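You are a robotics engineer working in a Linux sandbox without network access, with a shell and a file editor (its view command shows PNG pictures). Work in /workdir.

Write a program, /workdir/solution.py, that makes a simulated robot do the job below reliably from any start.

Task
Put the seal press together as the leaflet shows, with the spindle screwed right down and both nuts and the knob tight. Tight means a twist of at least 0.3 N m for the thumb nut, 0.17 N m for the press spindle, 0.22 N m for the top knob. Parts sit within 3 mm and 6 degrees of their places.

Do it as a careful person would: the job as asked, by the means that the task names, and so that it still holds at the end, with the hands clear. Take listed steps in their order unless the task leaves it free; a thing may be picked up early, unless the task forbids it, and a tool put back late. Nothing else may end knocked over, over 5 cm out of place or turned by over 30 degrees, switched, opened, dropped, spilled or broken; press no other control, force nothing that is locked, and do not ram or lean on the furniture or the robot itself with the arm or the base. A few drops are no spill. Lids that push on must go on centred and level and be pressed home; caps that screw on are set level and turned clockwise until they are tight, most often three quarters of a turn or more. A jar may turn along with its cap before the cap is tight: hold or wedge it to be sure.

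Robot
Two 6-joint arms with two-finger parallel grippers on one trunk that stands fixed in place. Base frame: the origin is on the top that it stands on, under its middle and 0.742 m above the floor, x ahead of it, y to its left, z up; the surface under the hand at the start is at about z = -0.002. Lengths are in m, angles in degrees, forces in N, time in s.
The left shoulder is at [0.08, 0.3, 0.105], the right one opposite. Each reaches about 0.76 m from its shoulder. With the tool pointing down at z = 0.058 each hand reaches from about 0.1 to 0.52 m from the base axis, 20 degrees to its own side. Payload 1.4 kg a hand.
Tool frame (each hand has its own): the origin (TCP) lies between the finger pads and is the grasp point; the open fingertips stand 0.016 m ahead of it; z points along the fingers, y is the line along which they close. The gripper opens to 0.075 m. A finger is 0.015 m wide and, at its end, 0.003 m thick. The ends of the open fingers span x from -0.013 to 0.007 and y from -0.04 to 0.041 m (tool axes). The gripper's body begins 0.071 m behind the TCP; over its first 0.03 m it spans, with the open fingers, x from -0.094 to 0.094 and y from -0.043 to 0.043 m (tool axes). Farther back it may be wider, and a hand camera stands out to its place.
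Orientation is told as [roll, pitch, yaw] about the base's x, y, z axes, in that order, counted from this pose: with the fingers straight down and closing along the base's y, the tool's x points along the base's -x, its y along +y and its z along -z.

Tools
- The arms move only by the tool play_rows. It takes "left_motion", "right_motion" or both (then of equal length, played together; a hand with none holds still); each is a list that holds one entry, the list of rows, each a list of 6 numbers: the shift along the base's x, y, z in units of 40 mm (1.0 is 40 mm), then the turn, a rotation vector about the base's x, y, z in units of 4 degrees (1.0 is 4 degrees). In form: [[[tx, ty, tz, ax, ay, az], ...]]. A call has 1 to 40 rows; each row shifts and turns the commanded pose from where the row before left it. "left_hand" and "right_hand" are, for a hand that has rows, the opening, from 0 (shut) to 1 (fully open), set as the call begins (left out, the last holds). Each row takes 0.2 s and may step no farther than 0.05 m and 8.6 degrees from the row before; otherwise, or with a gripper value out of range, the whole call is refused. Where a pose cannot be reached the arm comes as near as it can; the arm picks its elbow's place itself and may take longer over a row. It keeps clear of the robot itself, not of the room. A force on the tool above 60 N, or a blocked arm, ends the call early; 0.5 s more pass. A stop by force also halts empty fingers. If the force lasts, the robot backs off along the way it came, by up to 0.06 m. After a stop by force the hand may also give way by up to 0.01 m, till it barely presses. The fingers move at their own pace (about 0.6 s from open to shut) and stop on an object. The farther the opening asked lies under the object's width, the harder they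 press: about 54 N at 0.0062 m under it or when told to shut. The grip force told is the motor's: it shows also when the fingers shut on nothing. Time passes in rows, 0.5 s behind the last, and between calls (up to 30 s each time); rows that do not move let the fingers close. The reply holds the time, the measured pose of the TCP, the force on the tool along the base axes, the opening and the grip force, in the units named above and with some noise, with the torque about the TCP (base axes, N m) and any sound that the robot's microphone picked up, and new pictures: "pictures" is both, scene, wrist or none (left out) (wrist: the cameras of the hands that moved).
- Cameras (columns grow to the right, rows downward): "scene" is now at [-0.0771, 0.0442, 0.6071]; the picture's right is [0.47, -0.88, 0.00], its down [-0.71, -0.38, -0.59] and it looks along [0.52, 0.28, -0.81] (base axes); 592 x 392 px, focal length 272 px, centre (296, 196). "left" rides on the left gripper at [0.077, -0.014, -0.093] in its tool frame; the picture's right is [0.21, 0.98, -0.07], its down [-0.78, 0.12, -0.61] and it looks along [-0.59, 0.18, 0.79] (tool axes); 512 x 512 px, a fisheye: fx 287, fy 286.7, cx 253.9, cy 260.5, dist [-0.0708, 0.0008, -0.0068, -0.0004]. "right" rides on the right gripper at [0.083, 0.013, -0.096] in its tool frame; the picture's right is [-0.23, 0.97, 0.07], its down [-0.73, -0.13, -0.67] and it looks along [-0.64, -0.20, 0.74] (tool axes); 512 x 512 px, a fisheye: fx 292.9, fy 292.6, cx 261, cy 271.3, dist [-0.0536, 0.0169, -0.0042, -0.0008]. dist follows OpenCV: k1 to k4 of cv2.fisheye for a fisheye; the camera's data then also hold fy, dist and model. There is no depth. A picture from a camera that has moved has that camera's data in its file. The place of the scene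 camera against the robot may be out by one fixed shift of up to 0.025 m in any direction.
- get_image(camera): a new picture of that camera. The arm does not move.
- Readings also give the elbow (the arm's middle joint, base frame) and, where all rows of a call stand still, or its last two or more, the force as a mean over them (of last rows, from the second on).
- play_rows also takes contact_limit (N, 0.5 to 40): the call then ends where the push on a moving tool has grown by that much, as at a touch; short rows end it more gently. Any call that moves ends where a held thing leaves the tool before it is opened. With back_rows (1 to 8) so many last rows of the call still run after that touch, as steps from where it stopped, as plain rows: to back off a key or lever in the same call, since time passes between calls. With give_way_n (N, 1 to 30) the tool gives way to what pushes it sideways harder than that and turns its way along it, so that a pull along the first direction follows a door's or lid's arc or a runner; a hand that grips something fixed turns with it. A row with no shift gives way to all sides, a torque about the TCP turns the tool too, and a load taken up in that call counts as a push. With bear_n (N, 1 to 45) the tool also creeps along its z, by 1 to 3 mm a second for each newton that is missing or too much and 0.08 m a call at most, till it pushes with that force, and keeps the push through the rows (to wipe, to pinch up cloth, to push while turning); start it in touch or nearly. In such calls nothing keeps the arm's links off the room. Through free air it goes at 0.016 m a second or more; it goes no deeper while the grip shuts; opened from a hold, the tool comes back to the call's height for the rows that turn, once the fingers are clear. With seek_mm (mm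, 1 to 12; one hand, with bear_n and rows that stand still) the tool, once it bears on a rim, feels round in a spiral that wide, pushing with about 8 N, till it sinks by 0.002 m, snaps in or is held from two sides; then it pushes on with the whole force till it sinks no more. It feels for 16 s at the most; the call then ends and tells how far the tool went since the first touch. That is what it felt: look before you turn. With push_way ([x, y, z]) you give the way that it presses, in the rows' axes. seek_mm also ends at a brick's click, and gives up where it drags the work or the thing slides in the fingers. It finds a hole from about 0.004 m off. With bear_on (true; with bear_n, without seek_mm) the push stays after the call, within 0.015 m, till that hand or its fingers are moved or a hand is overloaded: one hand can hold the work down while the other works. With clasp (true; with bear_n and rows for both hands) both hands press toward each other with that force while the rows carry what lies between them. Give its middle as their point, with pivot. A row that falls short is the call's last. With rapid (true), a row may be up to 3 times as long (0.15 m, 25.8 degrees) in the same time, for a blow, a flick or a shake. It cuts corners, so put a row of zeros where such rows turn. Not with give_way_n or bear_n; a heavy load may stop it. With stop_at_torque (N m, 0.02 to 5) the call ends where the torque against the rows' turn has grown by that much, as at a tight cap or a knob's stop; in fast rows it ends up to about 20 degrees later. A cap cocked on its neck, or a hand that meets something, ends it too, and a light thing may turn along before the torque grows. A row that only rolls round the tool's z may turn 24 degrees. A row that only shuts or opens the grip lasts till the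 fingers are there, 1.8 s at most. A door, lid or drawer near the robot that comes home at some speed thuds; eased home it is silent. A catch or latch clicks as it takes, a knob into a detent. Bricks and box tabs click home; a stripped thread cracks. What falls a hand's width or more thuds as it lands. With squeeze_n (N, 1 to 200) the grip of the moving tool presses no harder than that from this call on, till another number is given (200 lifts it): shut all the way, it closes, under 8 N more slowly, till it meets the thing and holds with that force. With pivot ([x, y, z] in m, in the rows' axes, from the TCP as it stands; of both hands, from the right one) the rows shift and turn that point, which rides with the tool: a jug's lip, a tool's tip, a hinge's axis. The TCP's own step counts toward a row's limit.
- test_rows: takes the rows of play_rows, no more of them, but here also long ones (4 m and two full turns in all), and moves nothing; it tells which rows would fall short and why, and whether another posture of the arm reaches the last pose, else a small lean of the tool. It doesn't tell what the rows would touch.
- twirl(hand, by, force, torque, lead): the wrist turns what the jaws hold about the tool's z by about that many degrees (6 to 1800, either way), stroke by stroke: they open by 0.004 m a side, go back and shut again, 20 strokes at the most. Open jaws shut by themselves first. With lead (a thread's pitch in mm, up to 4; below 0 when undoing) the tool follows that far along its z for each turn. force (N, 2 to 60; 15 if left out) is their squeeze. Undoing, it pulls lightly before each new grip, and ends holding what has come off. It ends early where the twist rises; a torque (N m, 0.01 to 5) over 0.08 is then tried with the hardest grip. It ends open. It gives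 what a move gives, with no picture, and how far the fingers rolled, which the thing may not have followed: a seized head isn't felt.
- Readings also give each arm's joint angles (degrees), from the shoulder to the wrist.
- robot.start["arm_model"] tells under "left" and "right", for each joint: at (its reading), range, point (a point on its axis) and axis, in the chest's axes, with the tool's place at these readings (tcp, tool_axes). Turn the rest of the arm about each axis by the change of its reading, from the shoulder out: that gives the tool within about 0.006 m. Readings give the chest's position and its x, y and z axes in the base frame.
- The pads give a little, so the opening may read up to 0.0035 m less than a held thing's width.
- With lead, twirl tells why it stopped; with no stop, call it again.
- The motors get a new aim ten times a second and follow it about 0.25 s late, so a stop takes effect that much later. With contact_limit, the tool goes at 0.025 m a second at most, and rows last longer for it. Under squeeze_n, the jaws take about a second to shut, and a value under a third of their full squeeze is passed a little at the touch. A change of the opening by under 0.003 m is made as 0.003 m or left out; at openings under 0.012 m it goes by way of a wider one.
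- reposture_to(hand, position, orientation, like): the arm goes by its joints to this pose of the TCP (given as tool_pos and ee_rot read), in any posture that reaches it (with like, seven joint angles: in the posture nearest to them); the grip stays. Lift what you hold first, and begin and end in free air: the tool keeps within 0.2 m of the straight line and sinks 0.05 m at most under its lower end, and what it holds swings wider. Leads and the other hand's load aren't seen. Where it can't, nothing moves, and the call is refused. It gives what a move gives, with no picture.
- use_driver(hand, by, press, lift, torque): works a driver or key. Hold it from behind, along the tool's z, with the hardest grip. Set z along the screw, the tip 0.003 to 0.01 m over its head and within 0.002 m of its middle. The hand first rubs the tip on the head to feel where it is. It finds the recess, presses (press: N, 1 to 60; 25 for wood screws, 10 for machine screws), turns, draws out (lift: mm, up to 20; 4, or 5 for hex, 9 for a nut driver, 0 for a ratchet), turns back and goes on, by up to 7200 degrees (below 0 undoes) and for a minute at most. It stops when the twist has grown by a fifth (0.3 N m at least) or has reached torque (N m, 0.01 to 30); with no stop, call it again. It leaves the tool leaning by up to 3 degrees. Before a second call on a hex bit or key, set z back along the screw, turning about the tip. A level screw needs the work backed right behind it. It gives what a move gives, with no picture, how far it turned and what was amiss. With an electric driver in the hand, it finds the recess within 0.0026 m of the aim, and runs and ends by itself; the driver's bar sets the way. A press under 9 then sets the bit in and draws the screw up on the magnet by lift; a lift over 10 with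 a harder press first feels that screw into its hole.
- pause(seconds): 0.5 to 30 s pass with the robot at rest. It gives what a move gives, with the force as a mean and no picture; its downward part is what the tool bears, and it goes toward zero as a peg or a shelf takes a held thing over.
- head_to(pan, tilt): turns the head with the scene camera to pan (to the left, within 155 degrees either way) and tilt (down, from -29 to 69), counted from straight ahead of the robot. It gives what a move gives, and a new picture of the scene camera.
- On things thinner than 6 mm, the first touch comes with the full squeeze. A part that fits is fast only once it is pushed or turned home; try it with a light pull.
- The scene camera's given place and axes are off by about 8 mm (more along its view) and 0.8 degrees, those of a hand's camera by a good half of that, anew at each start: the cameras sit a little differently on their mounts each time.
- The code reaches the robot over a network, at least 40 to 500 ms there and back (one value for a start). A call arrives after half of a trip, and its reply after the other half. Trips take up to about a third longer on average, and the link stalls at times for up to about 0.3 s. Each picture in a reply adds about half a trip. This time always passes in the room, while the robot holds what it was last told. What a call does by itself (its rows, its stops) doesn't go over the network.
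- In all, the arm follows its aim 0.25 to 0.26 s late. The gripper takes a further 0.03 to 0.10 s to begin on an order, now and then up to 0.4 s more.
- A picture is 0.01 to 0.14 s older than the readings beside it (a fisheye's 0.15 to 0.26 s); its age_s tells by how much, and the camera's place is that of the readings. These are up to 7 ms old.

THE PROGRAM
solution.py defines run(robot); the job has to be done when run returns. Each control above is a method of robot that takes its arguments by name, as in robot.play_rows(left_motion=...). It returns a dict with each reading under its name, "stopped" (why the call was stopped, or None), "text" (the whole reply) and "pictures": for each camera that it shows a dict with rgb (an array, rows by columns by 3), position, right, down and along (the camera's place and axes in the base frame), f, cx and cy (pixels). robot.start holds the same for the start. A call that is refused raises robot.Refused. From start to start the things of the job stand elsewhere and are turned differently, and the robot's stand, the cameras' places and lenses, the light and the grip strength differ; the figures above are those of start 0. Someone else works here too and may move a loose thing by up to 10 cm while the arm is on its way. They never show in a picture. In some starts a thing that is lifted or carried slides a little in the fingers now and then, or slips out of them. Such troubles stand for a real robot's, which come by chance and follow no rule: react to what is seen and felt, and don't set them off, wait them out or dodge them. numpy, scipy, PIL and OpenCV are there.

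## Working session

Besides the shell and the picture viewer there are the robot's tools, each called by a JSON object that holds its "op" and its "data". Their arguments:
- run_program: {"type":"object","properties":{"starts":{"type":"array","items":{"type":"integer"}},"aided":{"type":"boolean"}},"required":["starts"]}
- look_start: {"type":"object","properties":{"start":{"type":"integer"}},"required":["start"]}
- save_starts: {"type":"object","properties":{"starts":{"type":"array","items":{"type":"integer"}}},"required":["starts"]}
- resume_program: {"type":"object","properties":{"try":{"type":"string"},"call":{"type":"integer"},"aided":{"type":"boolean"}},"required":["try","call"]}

Start 0 reads:
time: 0.0
left_tool_pos: [0.3993, 0.2962, 0.1299]
left_ee_rot: [-0.6, -0.4, 0.4]
left_force: [-1.6, -0.2, -0.4]
left_ft_torque: [-0.02, 0.01, -0.02]
left_grip_width: 0.075
left_grip_force: 0.1
left_joint angles: [0.3, 24.8, 0.0, 73.1, 81.7, 89.4, 0.7]
left_elbow: [0.191, 0.2991, 0.3449]
right_tool_pos: [0.3997, -0.2965, 0.1307]
right_ee_rot: [0.5, -0.4, -0.6]
right_force: [-0.5, -0.1, 0.3]
right_ft_torque: [-0.01, -0.01, 0.01]
right_grip_width: 0.075
right_grip_force: 0.0
right_joint angles: [0.3, 24.8, 0.0, 72.9, 81.8, 89.5, 0.8]
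right_elbow: [0.191, -0.2991, 0.3449]
chest position: [-0.0001, 0.0001, 0.1049]
chest axes: [[1.0, 0.0, 0.0], [0.0, 1.0, 0.0], [0.0, 0.0, 1.0]]
head pan, tilt: [28.0, 54.1]
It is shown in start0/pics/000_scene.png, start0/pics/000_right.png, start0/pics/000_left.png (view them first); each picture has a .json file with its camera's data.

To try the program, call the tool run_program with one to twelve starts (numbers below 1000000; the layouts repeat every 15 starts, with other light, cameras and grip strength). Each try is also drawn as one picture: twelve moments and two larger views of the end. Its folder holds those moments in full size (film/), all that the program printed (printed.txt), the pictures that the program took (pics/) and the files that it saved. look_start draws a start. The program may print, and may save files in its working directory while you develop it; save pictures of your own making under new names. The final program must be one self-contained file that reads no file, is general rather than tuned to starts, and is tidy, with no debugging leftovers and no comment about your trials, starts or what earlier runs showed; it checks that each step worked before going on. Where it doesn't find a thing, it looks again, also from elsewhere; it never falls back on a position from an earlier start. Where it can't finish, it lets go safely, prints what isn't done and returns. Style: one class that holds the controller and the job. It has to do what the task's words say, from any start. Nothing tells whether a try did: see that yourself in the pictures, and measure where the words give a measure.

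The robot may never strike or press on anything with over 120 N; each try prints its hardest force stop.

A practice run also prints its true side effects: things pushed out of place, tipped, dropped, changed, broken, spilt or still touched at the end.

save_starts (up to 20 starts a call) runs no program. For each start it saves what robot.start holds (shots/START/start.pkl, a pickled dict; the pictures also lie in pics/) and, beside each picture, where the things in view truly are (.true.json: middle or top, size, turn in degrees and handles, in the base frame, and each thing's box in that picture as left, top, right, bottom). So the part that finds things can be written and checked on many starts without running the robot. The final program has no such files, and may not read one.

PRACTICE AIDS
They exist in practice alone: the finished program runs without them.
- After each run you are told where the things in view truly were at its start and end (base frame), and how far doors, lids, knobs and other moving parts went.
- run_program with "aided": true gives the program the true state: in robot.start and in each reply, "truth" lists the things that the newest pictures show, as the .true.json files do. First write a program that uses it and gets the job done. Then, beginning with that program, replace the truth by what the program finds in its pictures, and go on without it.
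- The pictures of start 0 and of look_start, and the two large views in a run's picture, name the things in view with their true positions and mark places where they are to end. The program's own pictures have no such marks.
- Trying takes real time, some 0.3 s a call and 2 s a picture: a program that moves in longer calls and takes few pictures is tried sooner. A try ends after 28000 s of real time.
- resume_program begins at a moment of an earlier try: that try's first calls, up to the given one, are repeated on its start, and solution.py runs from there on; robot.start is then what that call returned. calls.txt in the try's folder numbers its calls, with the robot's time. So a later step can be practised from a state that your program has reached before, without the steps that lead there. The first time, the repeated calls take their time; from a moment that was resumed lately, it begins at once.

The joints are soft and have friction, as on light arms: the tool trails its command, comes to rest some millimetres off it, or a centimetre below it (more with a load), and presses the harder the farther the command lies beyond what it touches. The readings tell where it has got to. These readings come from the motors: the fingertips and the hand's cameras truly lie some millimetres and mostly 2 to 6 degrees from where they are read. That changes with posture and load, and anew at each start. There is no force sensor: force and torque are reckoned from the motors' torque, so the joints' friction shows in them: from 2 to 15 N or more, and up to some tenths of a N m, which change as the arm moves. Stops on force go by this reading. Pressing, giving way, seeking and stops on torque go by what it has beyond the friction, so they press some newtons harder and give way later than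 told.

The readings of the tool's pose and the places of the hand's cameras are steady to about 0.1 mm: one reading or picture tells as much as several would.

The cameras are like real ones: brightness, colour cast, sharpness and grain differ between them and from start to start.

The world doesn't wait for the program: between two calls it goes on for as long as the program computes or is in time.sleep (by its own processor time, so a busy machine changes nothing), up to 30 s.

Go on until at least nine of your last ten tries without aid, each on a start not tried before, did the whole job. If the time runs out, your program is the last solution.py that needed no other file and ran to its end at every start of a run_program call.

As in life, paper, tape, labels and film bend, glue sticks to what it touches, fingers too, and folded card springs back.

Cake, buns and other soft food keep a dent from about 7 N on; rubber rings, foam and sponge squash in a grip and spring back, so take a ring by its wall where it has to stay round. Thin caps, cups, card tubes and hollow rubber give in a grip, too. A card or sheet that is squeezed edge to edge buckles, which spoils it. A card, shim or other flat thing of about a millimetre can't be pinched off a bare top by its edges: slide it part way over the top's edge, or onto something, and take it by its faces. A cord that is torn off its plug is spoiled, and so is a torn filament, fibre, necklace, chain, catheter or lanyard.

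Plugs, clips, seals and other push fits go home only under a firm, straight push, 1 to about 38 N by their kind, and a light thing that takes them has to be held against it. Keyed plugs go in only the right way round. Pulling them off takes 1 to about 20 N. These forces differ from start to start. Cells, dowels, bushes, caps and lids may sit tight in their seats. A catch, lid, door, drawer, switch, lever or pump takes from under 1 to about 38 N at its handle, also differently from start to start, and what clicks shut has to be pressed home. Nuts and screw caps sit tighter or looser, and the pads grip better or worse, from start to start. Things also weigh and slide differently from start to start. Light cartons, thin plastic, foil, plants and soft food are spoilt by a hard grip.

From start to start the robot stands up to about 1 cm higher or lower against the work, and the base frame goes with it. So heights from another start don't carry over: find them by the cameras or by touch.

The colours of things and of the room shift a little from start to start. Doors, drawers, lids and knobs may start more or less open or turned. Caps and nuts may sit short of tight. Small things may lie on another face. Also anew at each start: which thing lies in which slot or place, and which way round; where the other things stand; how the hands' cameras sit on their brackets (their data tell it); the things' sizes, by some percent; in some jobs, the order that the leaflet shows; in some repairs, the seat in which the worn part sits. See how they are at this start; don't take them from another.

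```bash
cd /workdir && ls -laR . | head -50 && for f in start0/pics/*.json; do echo $f; cat $f; echo; done; nproc; free -g; python3 -c "import cv2, scipy, numpy; print(cv2.__version__, scipy.__version__, numpy.__version__)"; pip list 2>/dev/null
```

```text
.:
total 16
drwxr-xr-x  4 agent agent 4096 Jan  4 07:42 .
drwxr-xr-x 22 root  root  4096 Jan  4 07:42 ..
drwxr-xr-x  2 agent agent 4096 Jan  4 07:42 pics
drwxr-xr-x  3 agent agent 4096 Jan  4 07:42 start0

./pics:
total 8
drwxr-xr-x 2 agent agent 4096 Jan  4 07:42 .
drwxr-xr-x 4 agent agent 4096 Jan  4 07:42 ..

./start0:
total 12
drwxr-xr-x 3 agent agent 4096 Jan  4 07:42 .
drwxr-xr-x 4 agent agent 4096 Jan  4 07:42 ..
drwxr-xr-x 2 agent agent 4096 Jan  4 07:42 pics

./start0/pics:
total 1044
drwxr-xr-x 2 agent agent   4096 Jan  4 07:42 .
drwxr-xr-x 3 agent agent   4096 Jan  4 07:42 ..
-rw-r--r-- 1 agent agent    273 Jan  1  1970 000_left.json
-rw-r--r-- 1 agent agent 345528 Jan  1  1970 000_left.png
-rw-r--r-- 1 agent agent    279 Jan  1  1970 000_right.json
-rw-r--r-- 1 agent agent 328791 Jan  1  1970 000_right.png
-rw-r--r-- 1 agent agent    198 Jan  1  1970 000_scene.json
-rw-r--r-- 1 agent agent 367710 Jan  1  1970 000_scene.png
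start0/pics/000_left.json
{"position": [0.3216, 0.2831, 0.222], "right": [-0.2169, 0.9744, 0.058], "down": [0.7757, 0.136, 0.6162], "along": [0.5926, 0.1786, -0.7854], "f": 287.0, "cx": 253.9, "cy": 260.5, "fy": 286.7, "dist": [-0.0708, 0.0008, -0.0068, -0.0004], "model": "fisheye", "age_s": 0.244}
start0/pics/000_right.json
{"position": [0.3157, -0.2847, 0.2273], "right": [0.2373, 0.9696, -0.0591], "down": [0.7294, -0.1376, 0.6701], "along": [0.6416, -0.2021, -0.7399], "f": 292.9, "cx": 261.0, "cy": 271.3, "fy": 292.6, "dist": [-0.0536, 0.0169, -0.0042, -0.0008], "model": "fisheye", "age_s": 0.204}
start0/pics/000_scene.json
{"position": [-0.0771, 0.0442, 0.6071], "right": [0.4699, -0.8827, 0.0], "down": [-0.7146, -0.3804, -0.587], "along": [0.5182, 0.2759, -0.8096], "f": 272.1, "cx": 296.0, "cy": 196.0, "age_s": 0.029}
2
               total        used        free      shared  buff/cache   available
Mem:               3           0           3           0           0           3
Swap:              0           0           0
4.12.0 1.16.1 2.3.5
```

View /workdir/start0/pics/000_scene.png

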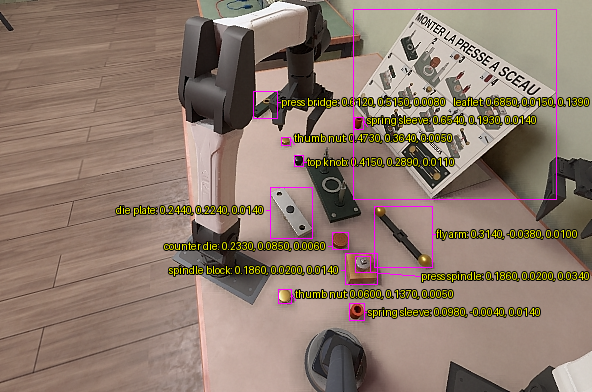

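View /workdir/start0/pics/000_right.png

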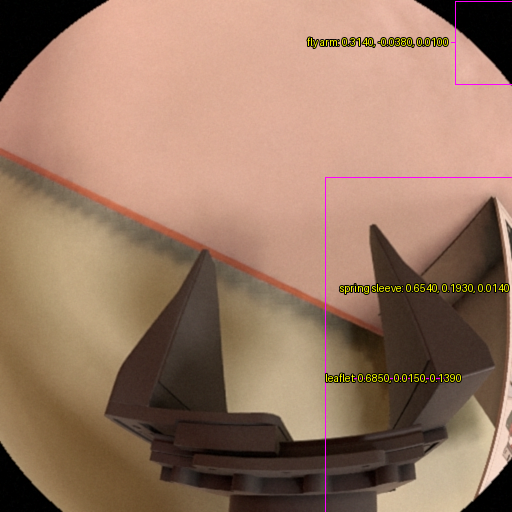

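View /workdir/start0/pics/000_left.png

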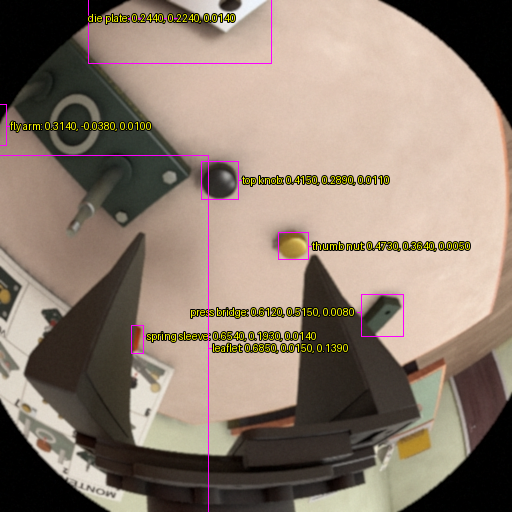

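{"op": "save_starts", "data": {"starts": [0,1,2,3,4,5,6,7,8,9,10,11,12,13,14]}}

```text
shots/0: start.pkl, pics/000_scene.true.json, pics/000_right.true.json, pics/000_left.true.json
shots/1: start.pkl, pics/000_scene.true.json, pics/000_right.true.json, pics/000_left.true.json
shots/2: start.pkl, pics/000_scene.true.json, pics/000_right.true.json, pics/000_left.true.json
shots/3: start.pkl, pics/000_scene.true.json, pics/000_right.true.json, pics/000_left.true.json
start 4: the simulator could not run this start; take another
shots/5: start.pkl, pics/000_scene.true.json, pics/000_right.true.json, pics/000_left.true.json
shots/6: start.pkl, pics/000_scene.true.json, pics/000_right.true.json, pics/000_left.true.json
shots/7: start.pkl, pics/000_scene.true.json, pics/000_right.true.json, pics/000_left.true.json
shots/8: start.pkl, pics/000_scene.true.json, pics/000_right.true.json, pics/000_left.true.json
shots/9: start.pkl, pics/000_scene.true.json, pics/000_right.true.json, pics/000_left.true.json
shots/10: start.pkl, pics/000_scene.true.json, pics/000_right.true.json, pics/000_left.true.json
shots/11: start.pkl, pics/000_scene.true.json, pics/000_right.true.json, pics/000_left.true.json
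shots/12: start.pkl, pics/000_scene.true.json, pics/000_right.true.json, pics/000_left.true.json
shots/13: start.pkl, pics/000_scene.true.json, pics/000_right.true.json, pics/000_left.true.json
shots/14: start.pkl, pics/000_scene.true.json, pics/000_right.true.json, pics/000_left.true.json
```

{"op": "look_start", "data": {"start": 1}}

```text
time: 0.0
left_tool_pos: [0.3083, 0.2962, 0.1295]
left_ee_rot: [-0.5, -0.4, 0.3]
left_force: [-0.5, -0.6, -0.3]
left_ft_torque: [-0.01, -0.01, -0.03]
left_grip_width: 0.075
left_grip_force: 0.0
left_joint angles: [0.4, 4.0, 0.0, 99.4, 76.2, 89.5, 0.6]
left_elbow: [0.0981, 0.3, 0.3681]
right_tool_pos: [0.3992, -0.2971, 0.1307]
right_ee_rot: [0.4, -0.4, -0.4]
right_force: [-0.4, 0.6, -1.1]
right_ft_torque: [0.0, -0.01, -0.04]
right_grip_width: 0.075
right_grip_force: 0.2
right_joint angles: [0.2, 24.8, 0.0, 73.0, 81.8, 89.6, 0.7]
right_elbow: [0.191, -0.299, 0.3449]
chest position: [0.0, 0.0, 0.1052]
chest axes: [[1.0, 0.0, 0.0], [0.0, 1.0, 0.0], [0.0, 0.0, 1.0]]
head pan, tilt: [-11.9, 59.4]
pictures: runs/002_start1/pics/000_scene.png, runs/002_start1/pics/000_right.png, runs/002_start1/pics/000_left.png
```

```bash
cd /workdir && ls -R shots/0 runs; cat shots/0/pics/000_scene.true.json; echo; python3 -c "
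import pickle
d=pickle.load(open('shots/0/start.pkl','rb'))
for k,v in d.items():
    if k=='pictures':
        for c,p in v.items(): print(c,{a:(b if a!='rgb' else b.shape) for a,b in p.items()})
    else: print(k,v)
"; which gcc g++ cc clang; python3 --version; python3 -c "help('modules')" 2>/dev/null | head -100; lscpu
```

```text
runs:
002_start1

runs/002_start1:
pics

runs/002_start1/pics:
000_left.json
000_left.png
000_right.json
000_right.png
000_scene.json
000_scene.png

shots/0:
pics
start.pkl

shots/0/pics:
000_left.json
000_left.png
000_left.true.json
000_right.json
000_right.png
000_right.true.json
000_scene.json
000_scene.png
000_scene.true.json
{"time_s": 0.0, "things": [{"name": "counter die", "centre": [0.233, 0.085, 0.006], "size": [0.037, 0.037, 0.017], "yaw": -48.0, "tilt": 0, "foot_top_z": [-0.002, 0.014], "box": [332, 232, 348, 249]}, {"name": "spring sleeve", "centre": [0.654, 0.193, 0.014], "size": [0.023, 0.023, 0.031], "yaw": -17.0, "tilt": 0, "foot_top_z": [-0.002, 0.029], "box": [354, 117, 363, 129]}, {"name": "spring sleeve", "centre": [0.098, -0.004, 0.014], "size": [0.023, 0.023, 0.031], "yaw": 104.0, "tilt": 0, "foot_top_z": [-0.002, 0.029], "box": [349, 303, 364, 320]}, {"name": "die plate", "centre": [0.244, 0.224, 0.014], "size": [0.144, 0.039, 0.031], "yaw": 58.0, "tilt": 0, "foot_top_z": [-0.002, 0.029], "box": [270, 187, 312, 238]}, {"name": "press bridge", "centre": [0.612, 0.515, 0.008], "size": [0.144, 0.033, 0.02], "yaw": 173.0, "tilt": 0, "foot_top_z": [-0.002, 0.018], "box": [253, 91, 277, 118]}, {"name": "fly arm", "centre": [0.314, -0.038, 0.01], "size": [0.179, 0.028, 0.025], "yaw": -122.0, "tilt": 0, "foot_top_z": [-0.002, 0.023], "box": [374, 206, 432, 267]}, {"name": "thumb nut", "centre": [0.473, 0.364, 0.005], "size":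 [0.025, 0.025, 0.015], "yaw": 141.0, "tilt": 0, "foot_top_z": [-0.002, 0.013], "box": [281, 137, 290, 145]}, {"name": "thumb nut", "centre": [0.06, 0.137, 0.005], "size": [0.025, 0.025, 0.015], "yaw": 29.0, "tilt": 0, "foot_top_z": [-0.002, 0.013], "box": [278, 289, 291, 303]}, {"name": "press spindle", "centre": [0.186, 0.02, 0.034], "size": [0.029, 0.029, 0.062], "yaw": -139.0, "tilt": 0, "foot_top_z": [0.003, 0.064], "box": [355, 256, 370, 272]}, {"name": "top knob", "centre": [0.415, 0.289, 0.011], "size": [0.027, 0.027, 0.026], "yaw": 62.0, "tilt": 0, "foot_top_z": [-0.002, 0.024], "box": [294, 155, 303, 166]}, {"name": "spindle block", "centre": [0.186, 0.02, 0.014], "size": [0.056, 0.056, 0.032], "yaw": -150.0, "tilt": 0, "foot_top_z": [-0.002, 0.03], "box": [345, 253, 377, 284]}, {"name": "leaflet", "centre": [0.685, 0.015, 0.139], "size": [0.445, 0.204, 0.281], "yaw": -132.0, "tilt": 0, "foot_top_z": [-0.002, 0.279], "box": [353, 9, 556, 199]}]}
stopped None
text time: 0.0
left_tool_pos: [0.3993, 0.2962, 0.1299]
left_ee_rot: [-0.6, -0.4, 0.4]
left_force: [-1.6, -0.2, -0.4]
left_ft_torque: [-0.02, 0.01, -0.02]
left_grip_width: 0.075
left_grip_force: 0.1
left_joint angles: [0.3, 24.8, 0.0, 73.1, 81.7, 89.4, 0.7]
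left_elbow: [0.191, 0.2991, 0.3449]
right_tool_pos: [0.3997, -0.2965, 0.1307]
right_ee_rot: [0.5, -0.4, -0.6]
right_force: [-0.5, -0.1, 0.3]
right_ft_torque: [-0.01, -0.01, 0.01]
right_grip_width: 0.075
right_grip_force: 0.0
right_joint angles: [0.3, 24.8, 0.0, 72.9, 81.8, 89.5, 0.8]
right_elbow: [0.191, -0.2991, 0.3449]
chest position: [-0.0001, 0.0001, 0.1049]
chest axes: [[1.0, 0.0, 0.0], [0.0, 1.0, 0.0], [0.0, 0.0, 1.0]]
head pan, tilt: [28.0, 54.1]
time 0.0
left_tool_pos [0.3993, 0.2962, 0.1299]
left_ee_rot [-0.6, -0.4, 0.4]
left_force [-1.6, -0.2, -0.4]
left_ft_torque [-0.02, 0.01, -0.02]
left_grip_width 0.075
left_grip_force 0.1
left_joint angles [0.3, 24.8, 0.0, 73.1, 81.7, 89.4, 0.7]
left_elbow [0.191, 0.2991, 0.3449]
right_tool_pos [0.3997, -0.2965, 0.1307]
right_ee_rot [0.5, -0.4, -0.6]
right_force [-0.5, -0.1, 0.3]
right_ft_torque [-0.01, -0.01, 0.01]
right_grip_width 0.075
right_grip_force 0.0
right_joint angles [0.3, 24.8, 0.0, 72.9, 81.8, 89.5, 0.8]
right_elbow [0.191, -0.2991, 0.3449]
chest position [-0.0001, 0.0001, 0.1049]
chest axes [[1.0, 0.0, 0.0], [0.0, 1.0, 0.0], [0.0, 0.0, 1.0]]
head pan, tilt [28.0, 54.1]
scene {'position': array([-0.0771,  0.0442,  0.6071]), 'right': array([ 0.4699, -0.8827,  0.    ]), 'down': array([-0.7146, -0.3804, -0.587 ]), 'along': array([ 0.5182,  0.2759, -0.8096]), 'f': 272.1, 'cx': 296.0, 'cy': 196.0, 'age_s': 0.029, 'rgb': (392, 592, 3)}
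right {'position': array([ 0.3157, -0.2847,  0.2273]), 'right': array([ 0.2373,  0.9696, -0.0591]), 'down': array([ 0.7294, -0.1376,  0.6701]), 'along': array([ 0.6416, -0.2021, -0.7399]), 'f': 292.9, 'cx': 261.0, 'cy': 271.3, 'fy': 292.6, 'dist': array([-0.0536,  0.0169, -0.0042, -0.0008]), 'model': 'fisheye', 'age_s': 0.204, 'rgb': (512, 512, 3)}
left {'position': array([0.3216, 0.2831, 0.222 ]), 'right': array([-0.2169,  0.9744,  0.058 ]), 'down': array([0.7757, 0.136 , 0.6162]), 'along': array([ 0.5926,  0.1786, -0.7854]), 'f': 287.0, 'cx': 253.9, 'cy': 260.5, 'fy': 286.7, 'dist': array([-0.0708,  0.0008, -0.0068, -0.0004]), 'model': 'fisheye', 'age_s': 0.244, 'rgb': (512, 512, 3)}
arm_model {'left': {'at': [0.29, 24.78, 0.0, 73.11, 81.69, 89.4, 0.73], 'range': [[-148.0, 173.0], [-88.0, 118.0], [0.0, 0.0], [2.0, 175.0], [-88.0, 88.0], [2.0, 178.0], [-118.0, 118.0]], 'point': [[0.06, 0.3, -0.0409], [0.08, 0.2999, 0.0], [0.08, 0.2999, 0.0], [0.1907, 0.2993, 0.2397], [0.4416, 0.2981, 0.2655], [0.4816, 0.2979, 0.1918], [0.4424, 0.2977, 0.1562]], 'axis': [[0.0, 0.0, -1.0], [0.005, 1.0, 0.0], [0.0, 0.0, 0.0], [0.005, 1.0, 0.0], [0.005, 1.0, 0.0], [1.0, -0.005, 0.0073], [-0.0072, 0.0105, 0.9999]], 'slides': [False, False, False, False, False, False, False], 'tcp': [0.3993, 0.296, 0.0249], 'tool_axes': [[-0.9999, -0.0077, -0.0071], [-0.0076, 0.9999, -0.0106], [0.0072, -0.0105, -0.9999]]}, 'right': {'at': [0.27, 24.83, 0.0, 72.88, 81.85, 89.53, 0.83], 'range': [[-148.0, 173.0], [-88.0, 118.0], [0.0, 0.0], [2.0, 175.0], [-88.0, 88.0], [2.0, 178.0], [-118.0, 118.0]], 'point': [[0.06, -0.3, -0.0409], [0.08, -0.2999, 0.0], [0.08, -0.2999, 0.0], [0.1909, -0.2994, 0.2396], [0.4417, -0.2982, 0.2662], [0.4818, -0.298, 0.1925], [0.4425, -0.2979, 0.1569]], 'axis': [[0.0, 0.0, 1.0], [-0.0047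, 1.0, 0.0], [0.0, 0.0, 0.0], [-0.0047, 1.0, 0.0], [-0.0047, 1.0, 0.0], [-1.0, -0.0047, -0.0078], [0.0077, 0.0083, -0.9999]], 'slides': [False, False, False, False, False, False, False], 'tcp': [0.3995, -0.2964, 0.0256], 'tool_axes': [[-0.9999, 0.0097, -0.0076], [0.0096, 0.9999, 0.0084], [0.0077, 0.0083, -0.9999]]}}
Python 3.13.15

Please wait a moment while I gather a list of all available modules...

OpenGL              _stat               fcntl               readline
PIL                 _statistics         filecmp             reprlib
__future__          _string             fileinput           resource
__hello__           _strptime           fnmatch             rlcompleter
__phello__          _struct             fractions           robot_link
_abc                _suggestions        fsspec              runpy
_aix_support        _symtable           ftplib              sched
_android_support    _sysconfig          functools           scipy
_apple_support      _sysconfigdata__linux_x86_64-linux-gnu gc                  secrets
_ast                _testbuffer         genericpath         select
_asyncio            _testcapi           getopt              selectors
_bisect             _testclinic         getpass             shelve
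_blake2             _testclinic_limited gettext             shlex
_bz2                _testexternalinspection glfw                shutil
_codecs             _testimportmultiple glob                signal
_codecs_cn          _testinternalcapi   graphlib            site
_codecs_hk          _testlimitedcapi    grp                 smtplib
_codecs_iso2022     _testmultiphase     gzip                socket
_codecs_jp          _testsinglephase    hashlib             socketserver
_codecs_kr          _thread             heapq               sqlite3
_codecs_tw          _threading_local    hmac                sre_compile
_collections        _tokenize           html                sre_constants
_collections_abc    _tracemalloc        http                sre_parse
_colorize           _typing             idlelib             ssl
_compat_pickle      _uuid               imaplib             stat
_compression        _warnings           importlib           statistics
_contextvars        _weakref            importlib_resources string
_csv                _weakrefset         inspect             stringprep
_ctypes             _xxtestfuzz         io                  struct
_ctypes_test        _zoneinfo           ipaddress           subprocess
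_curses             abc                 itertools           symtable
_curses_panel       absl                json                sys
_datetime           antigravity         keyword             sysconfig
_dbm                argparse            linecache           syslog
_decimal            array               locale              tabnanny
_elementtree        ast                 logging             tarfile
_functools          asyncio             lzma                tempfile
_gdbm               atexit              mailbox             termios
_hashlib            base64              marshal             test
_heapq              bdb                 math                textwrap
_imp                binascii            mimetypes           this
_interpchannels     bisect              mmap                threading
_interpqueues       builtins            modulefinder        time
_interpreters       bz2                 mujoco              timeit
_io                 cProfile            multiprocessing     tkinter
_ios_support        calendar            netrc               token
_json               cmath               ntpath              tokenize
_locale             cmd                 nturl2path          tomllib
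_lsprof             code                numbers             trace
_lzma               codecs              numpy               traceback
_markupbase         codeop              opcode              tracemalloc
_md5                collections         operator            tty
_multibytecodec     colorsys            optparse            turtle
_multiprocessing    compileall          os                  turtledemo
_opcode             concurrent          pathlib             types
_opcode_metadata    configparser        pdb                 typing
_operator           contextlib          pickle              typing_extensions
_osx_support        contextvars         pickletools         unicodedata
_pickle             copy                pkgutil             unittest
_posixshmem         copyreg             platform            urllib
_posixsubprocess    csv                 plistlib            uuid
_py_abc             ctypes              poplib              venv
_pydatetime         curses              posix               warnings
_pydecimal          cv2                 posixpath           wave
_pyio               dataclasses         pprint              weakref
_pylong             datetime            profile             webbrowser
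_pyrepl             dbm                 pstats              wsgiref
_queue              decimal             pty                 xml
_random             difflib             pwd                 xmlrpc
_sha1               dis                 py_compile          xxlimited
_sha2               doctest             pyclbr              xxlimited_35
_sha3               email               pydoc               xxsubtype
_signal             encodings           pydoc_data          zipapp
_sitebuiltins       ensurepip           pyexpat             zipfile
_socket             enum                queue               zipimport
_sqlite3            errno               quopri              zipp
_sre                etils               random              zlib
_ssl                faulthandler        re                  zoneinfo

Enter any module name to get more help.  Or, type "modules spam" to search
for modules whose name or summary contain the string "spam".
which: no gcc in (/usr/local/sbin:/usr/local/bin:/usr/sbin:/usr/bin:/sbin:/bin)
which: no g++ in (/usr/local/sbin:/usr/local/bin:/usr/sbin:/usr/bin:/sbin:/bin)
which: no cc in (/usr/local/sbin:/usr/local/bin:/usr/sbin:/usr/bin:/sbin:/bin)
which: no clang in (/usr/local/sbin:/usr/local/bin:/usr/sbin:/usr/bin:/sbin:/bin)
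bash: lscpu: command not found
```

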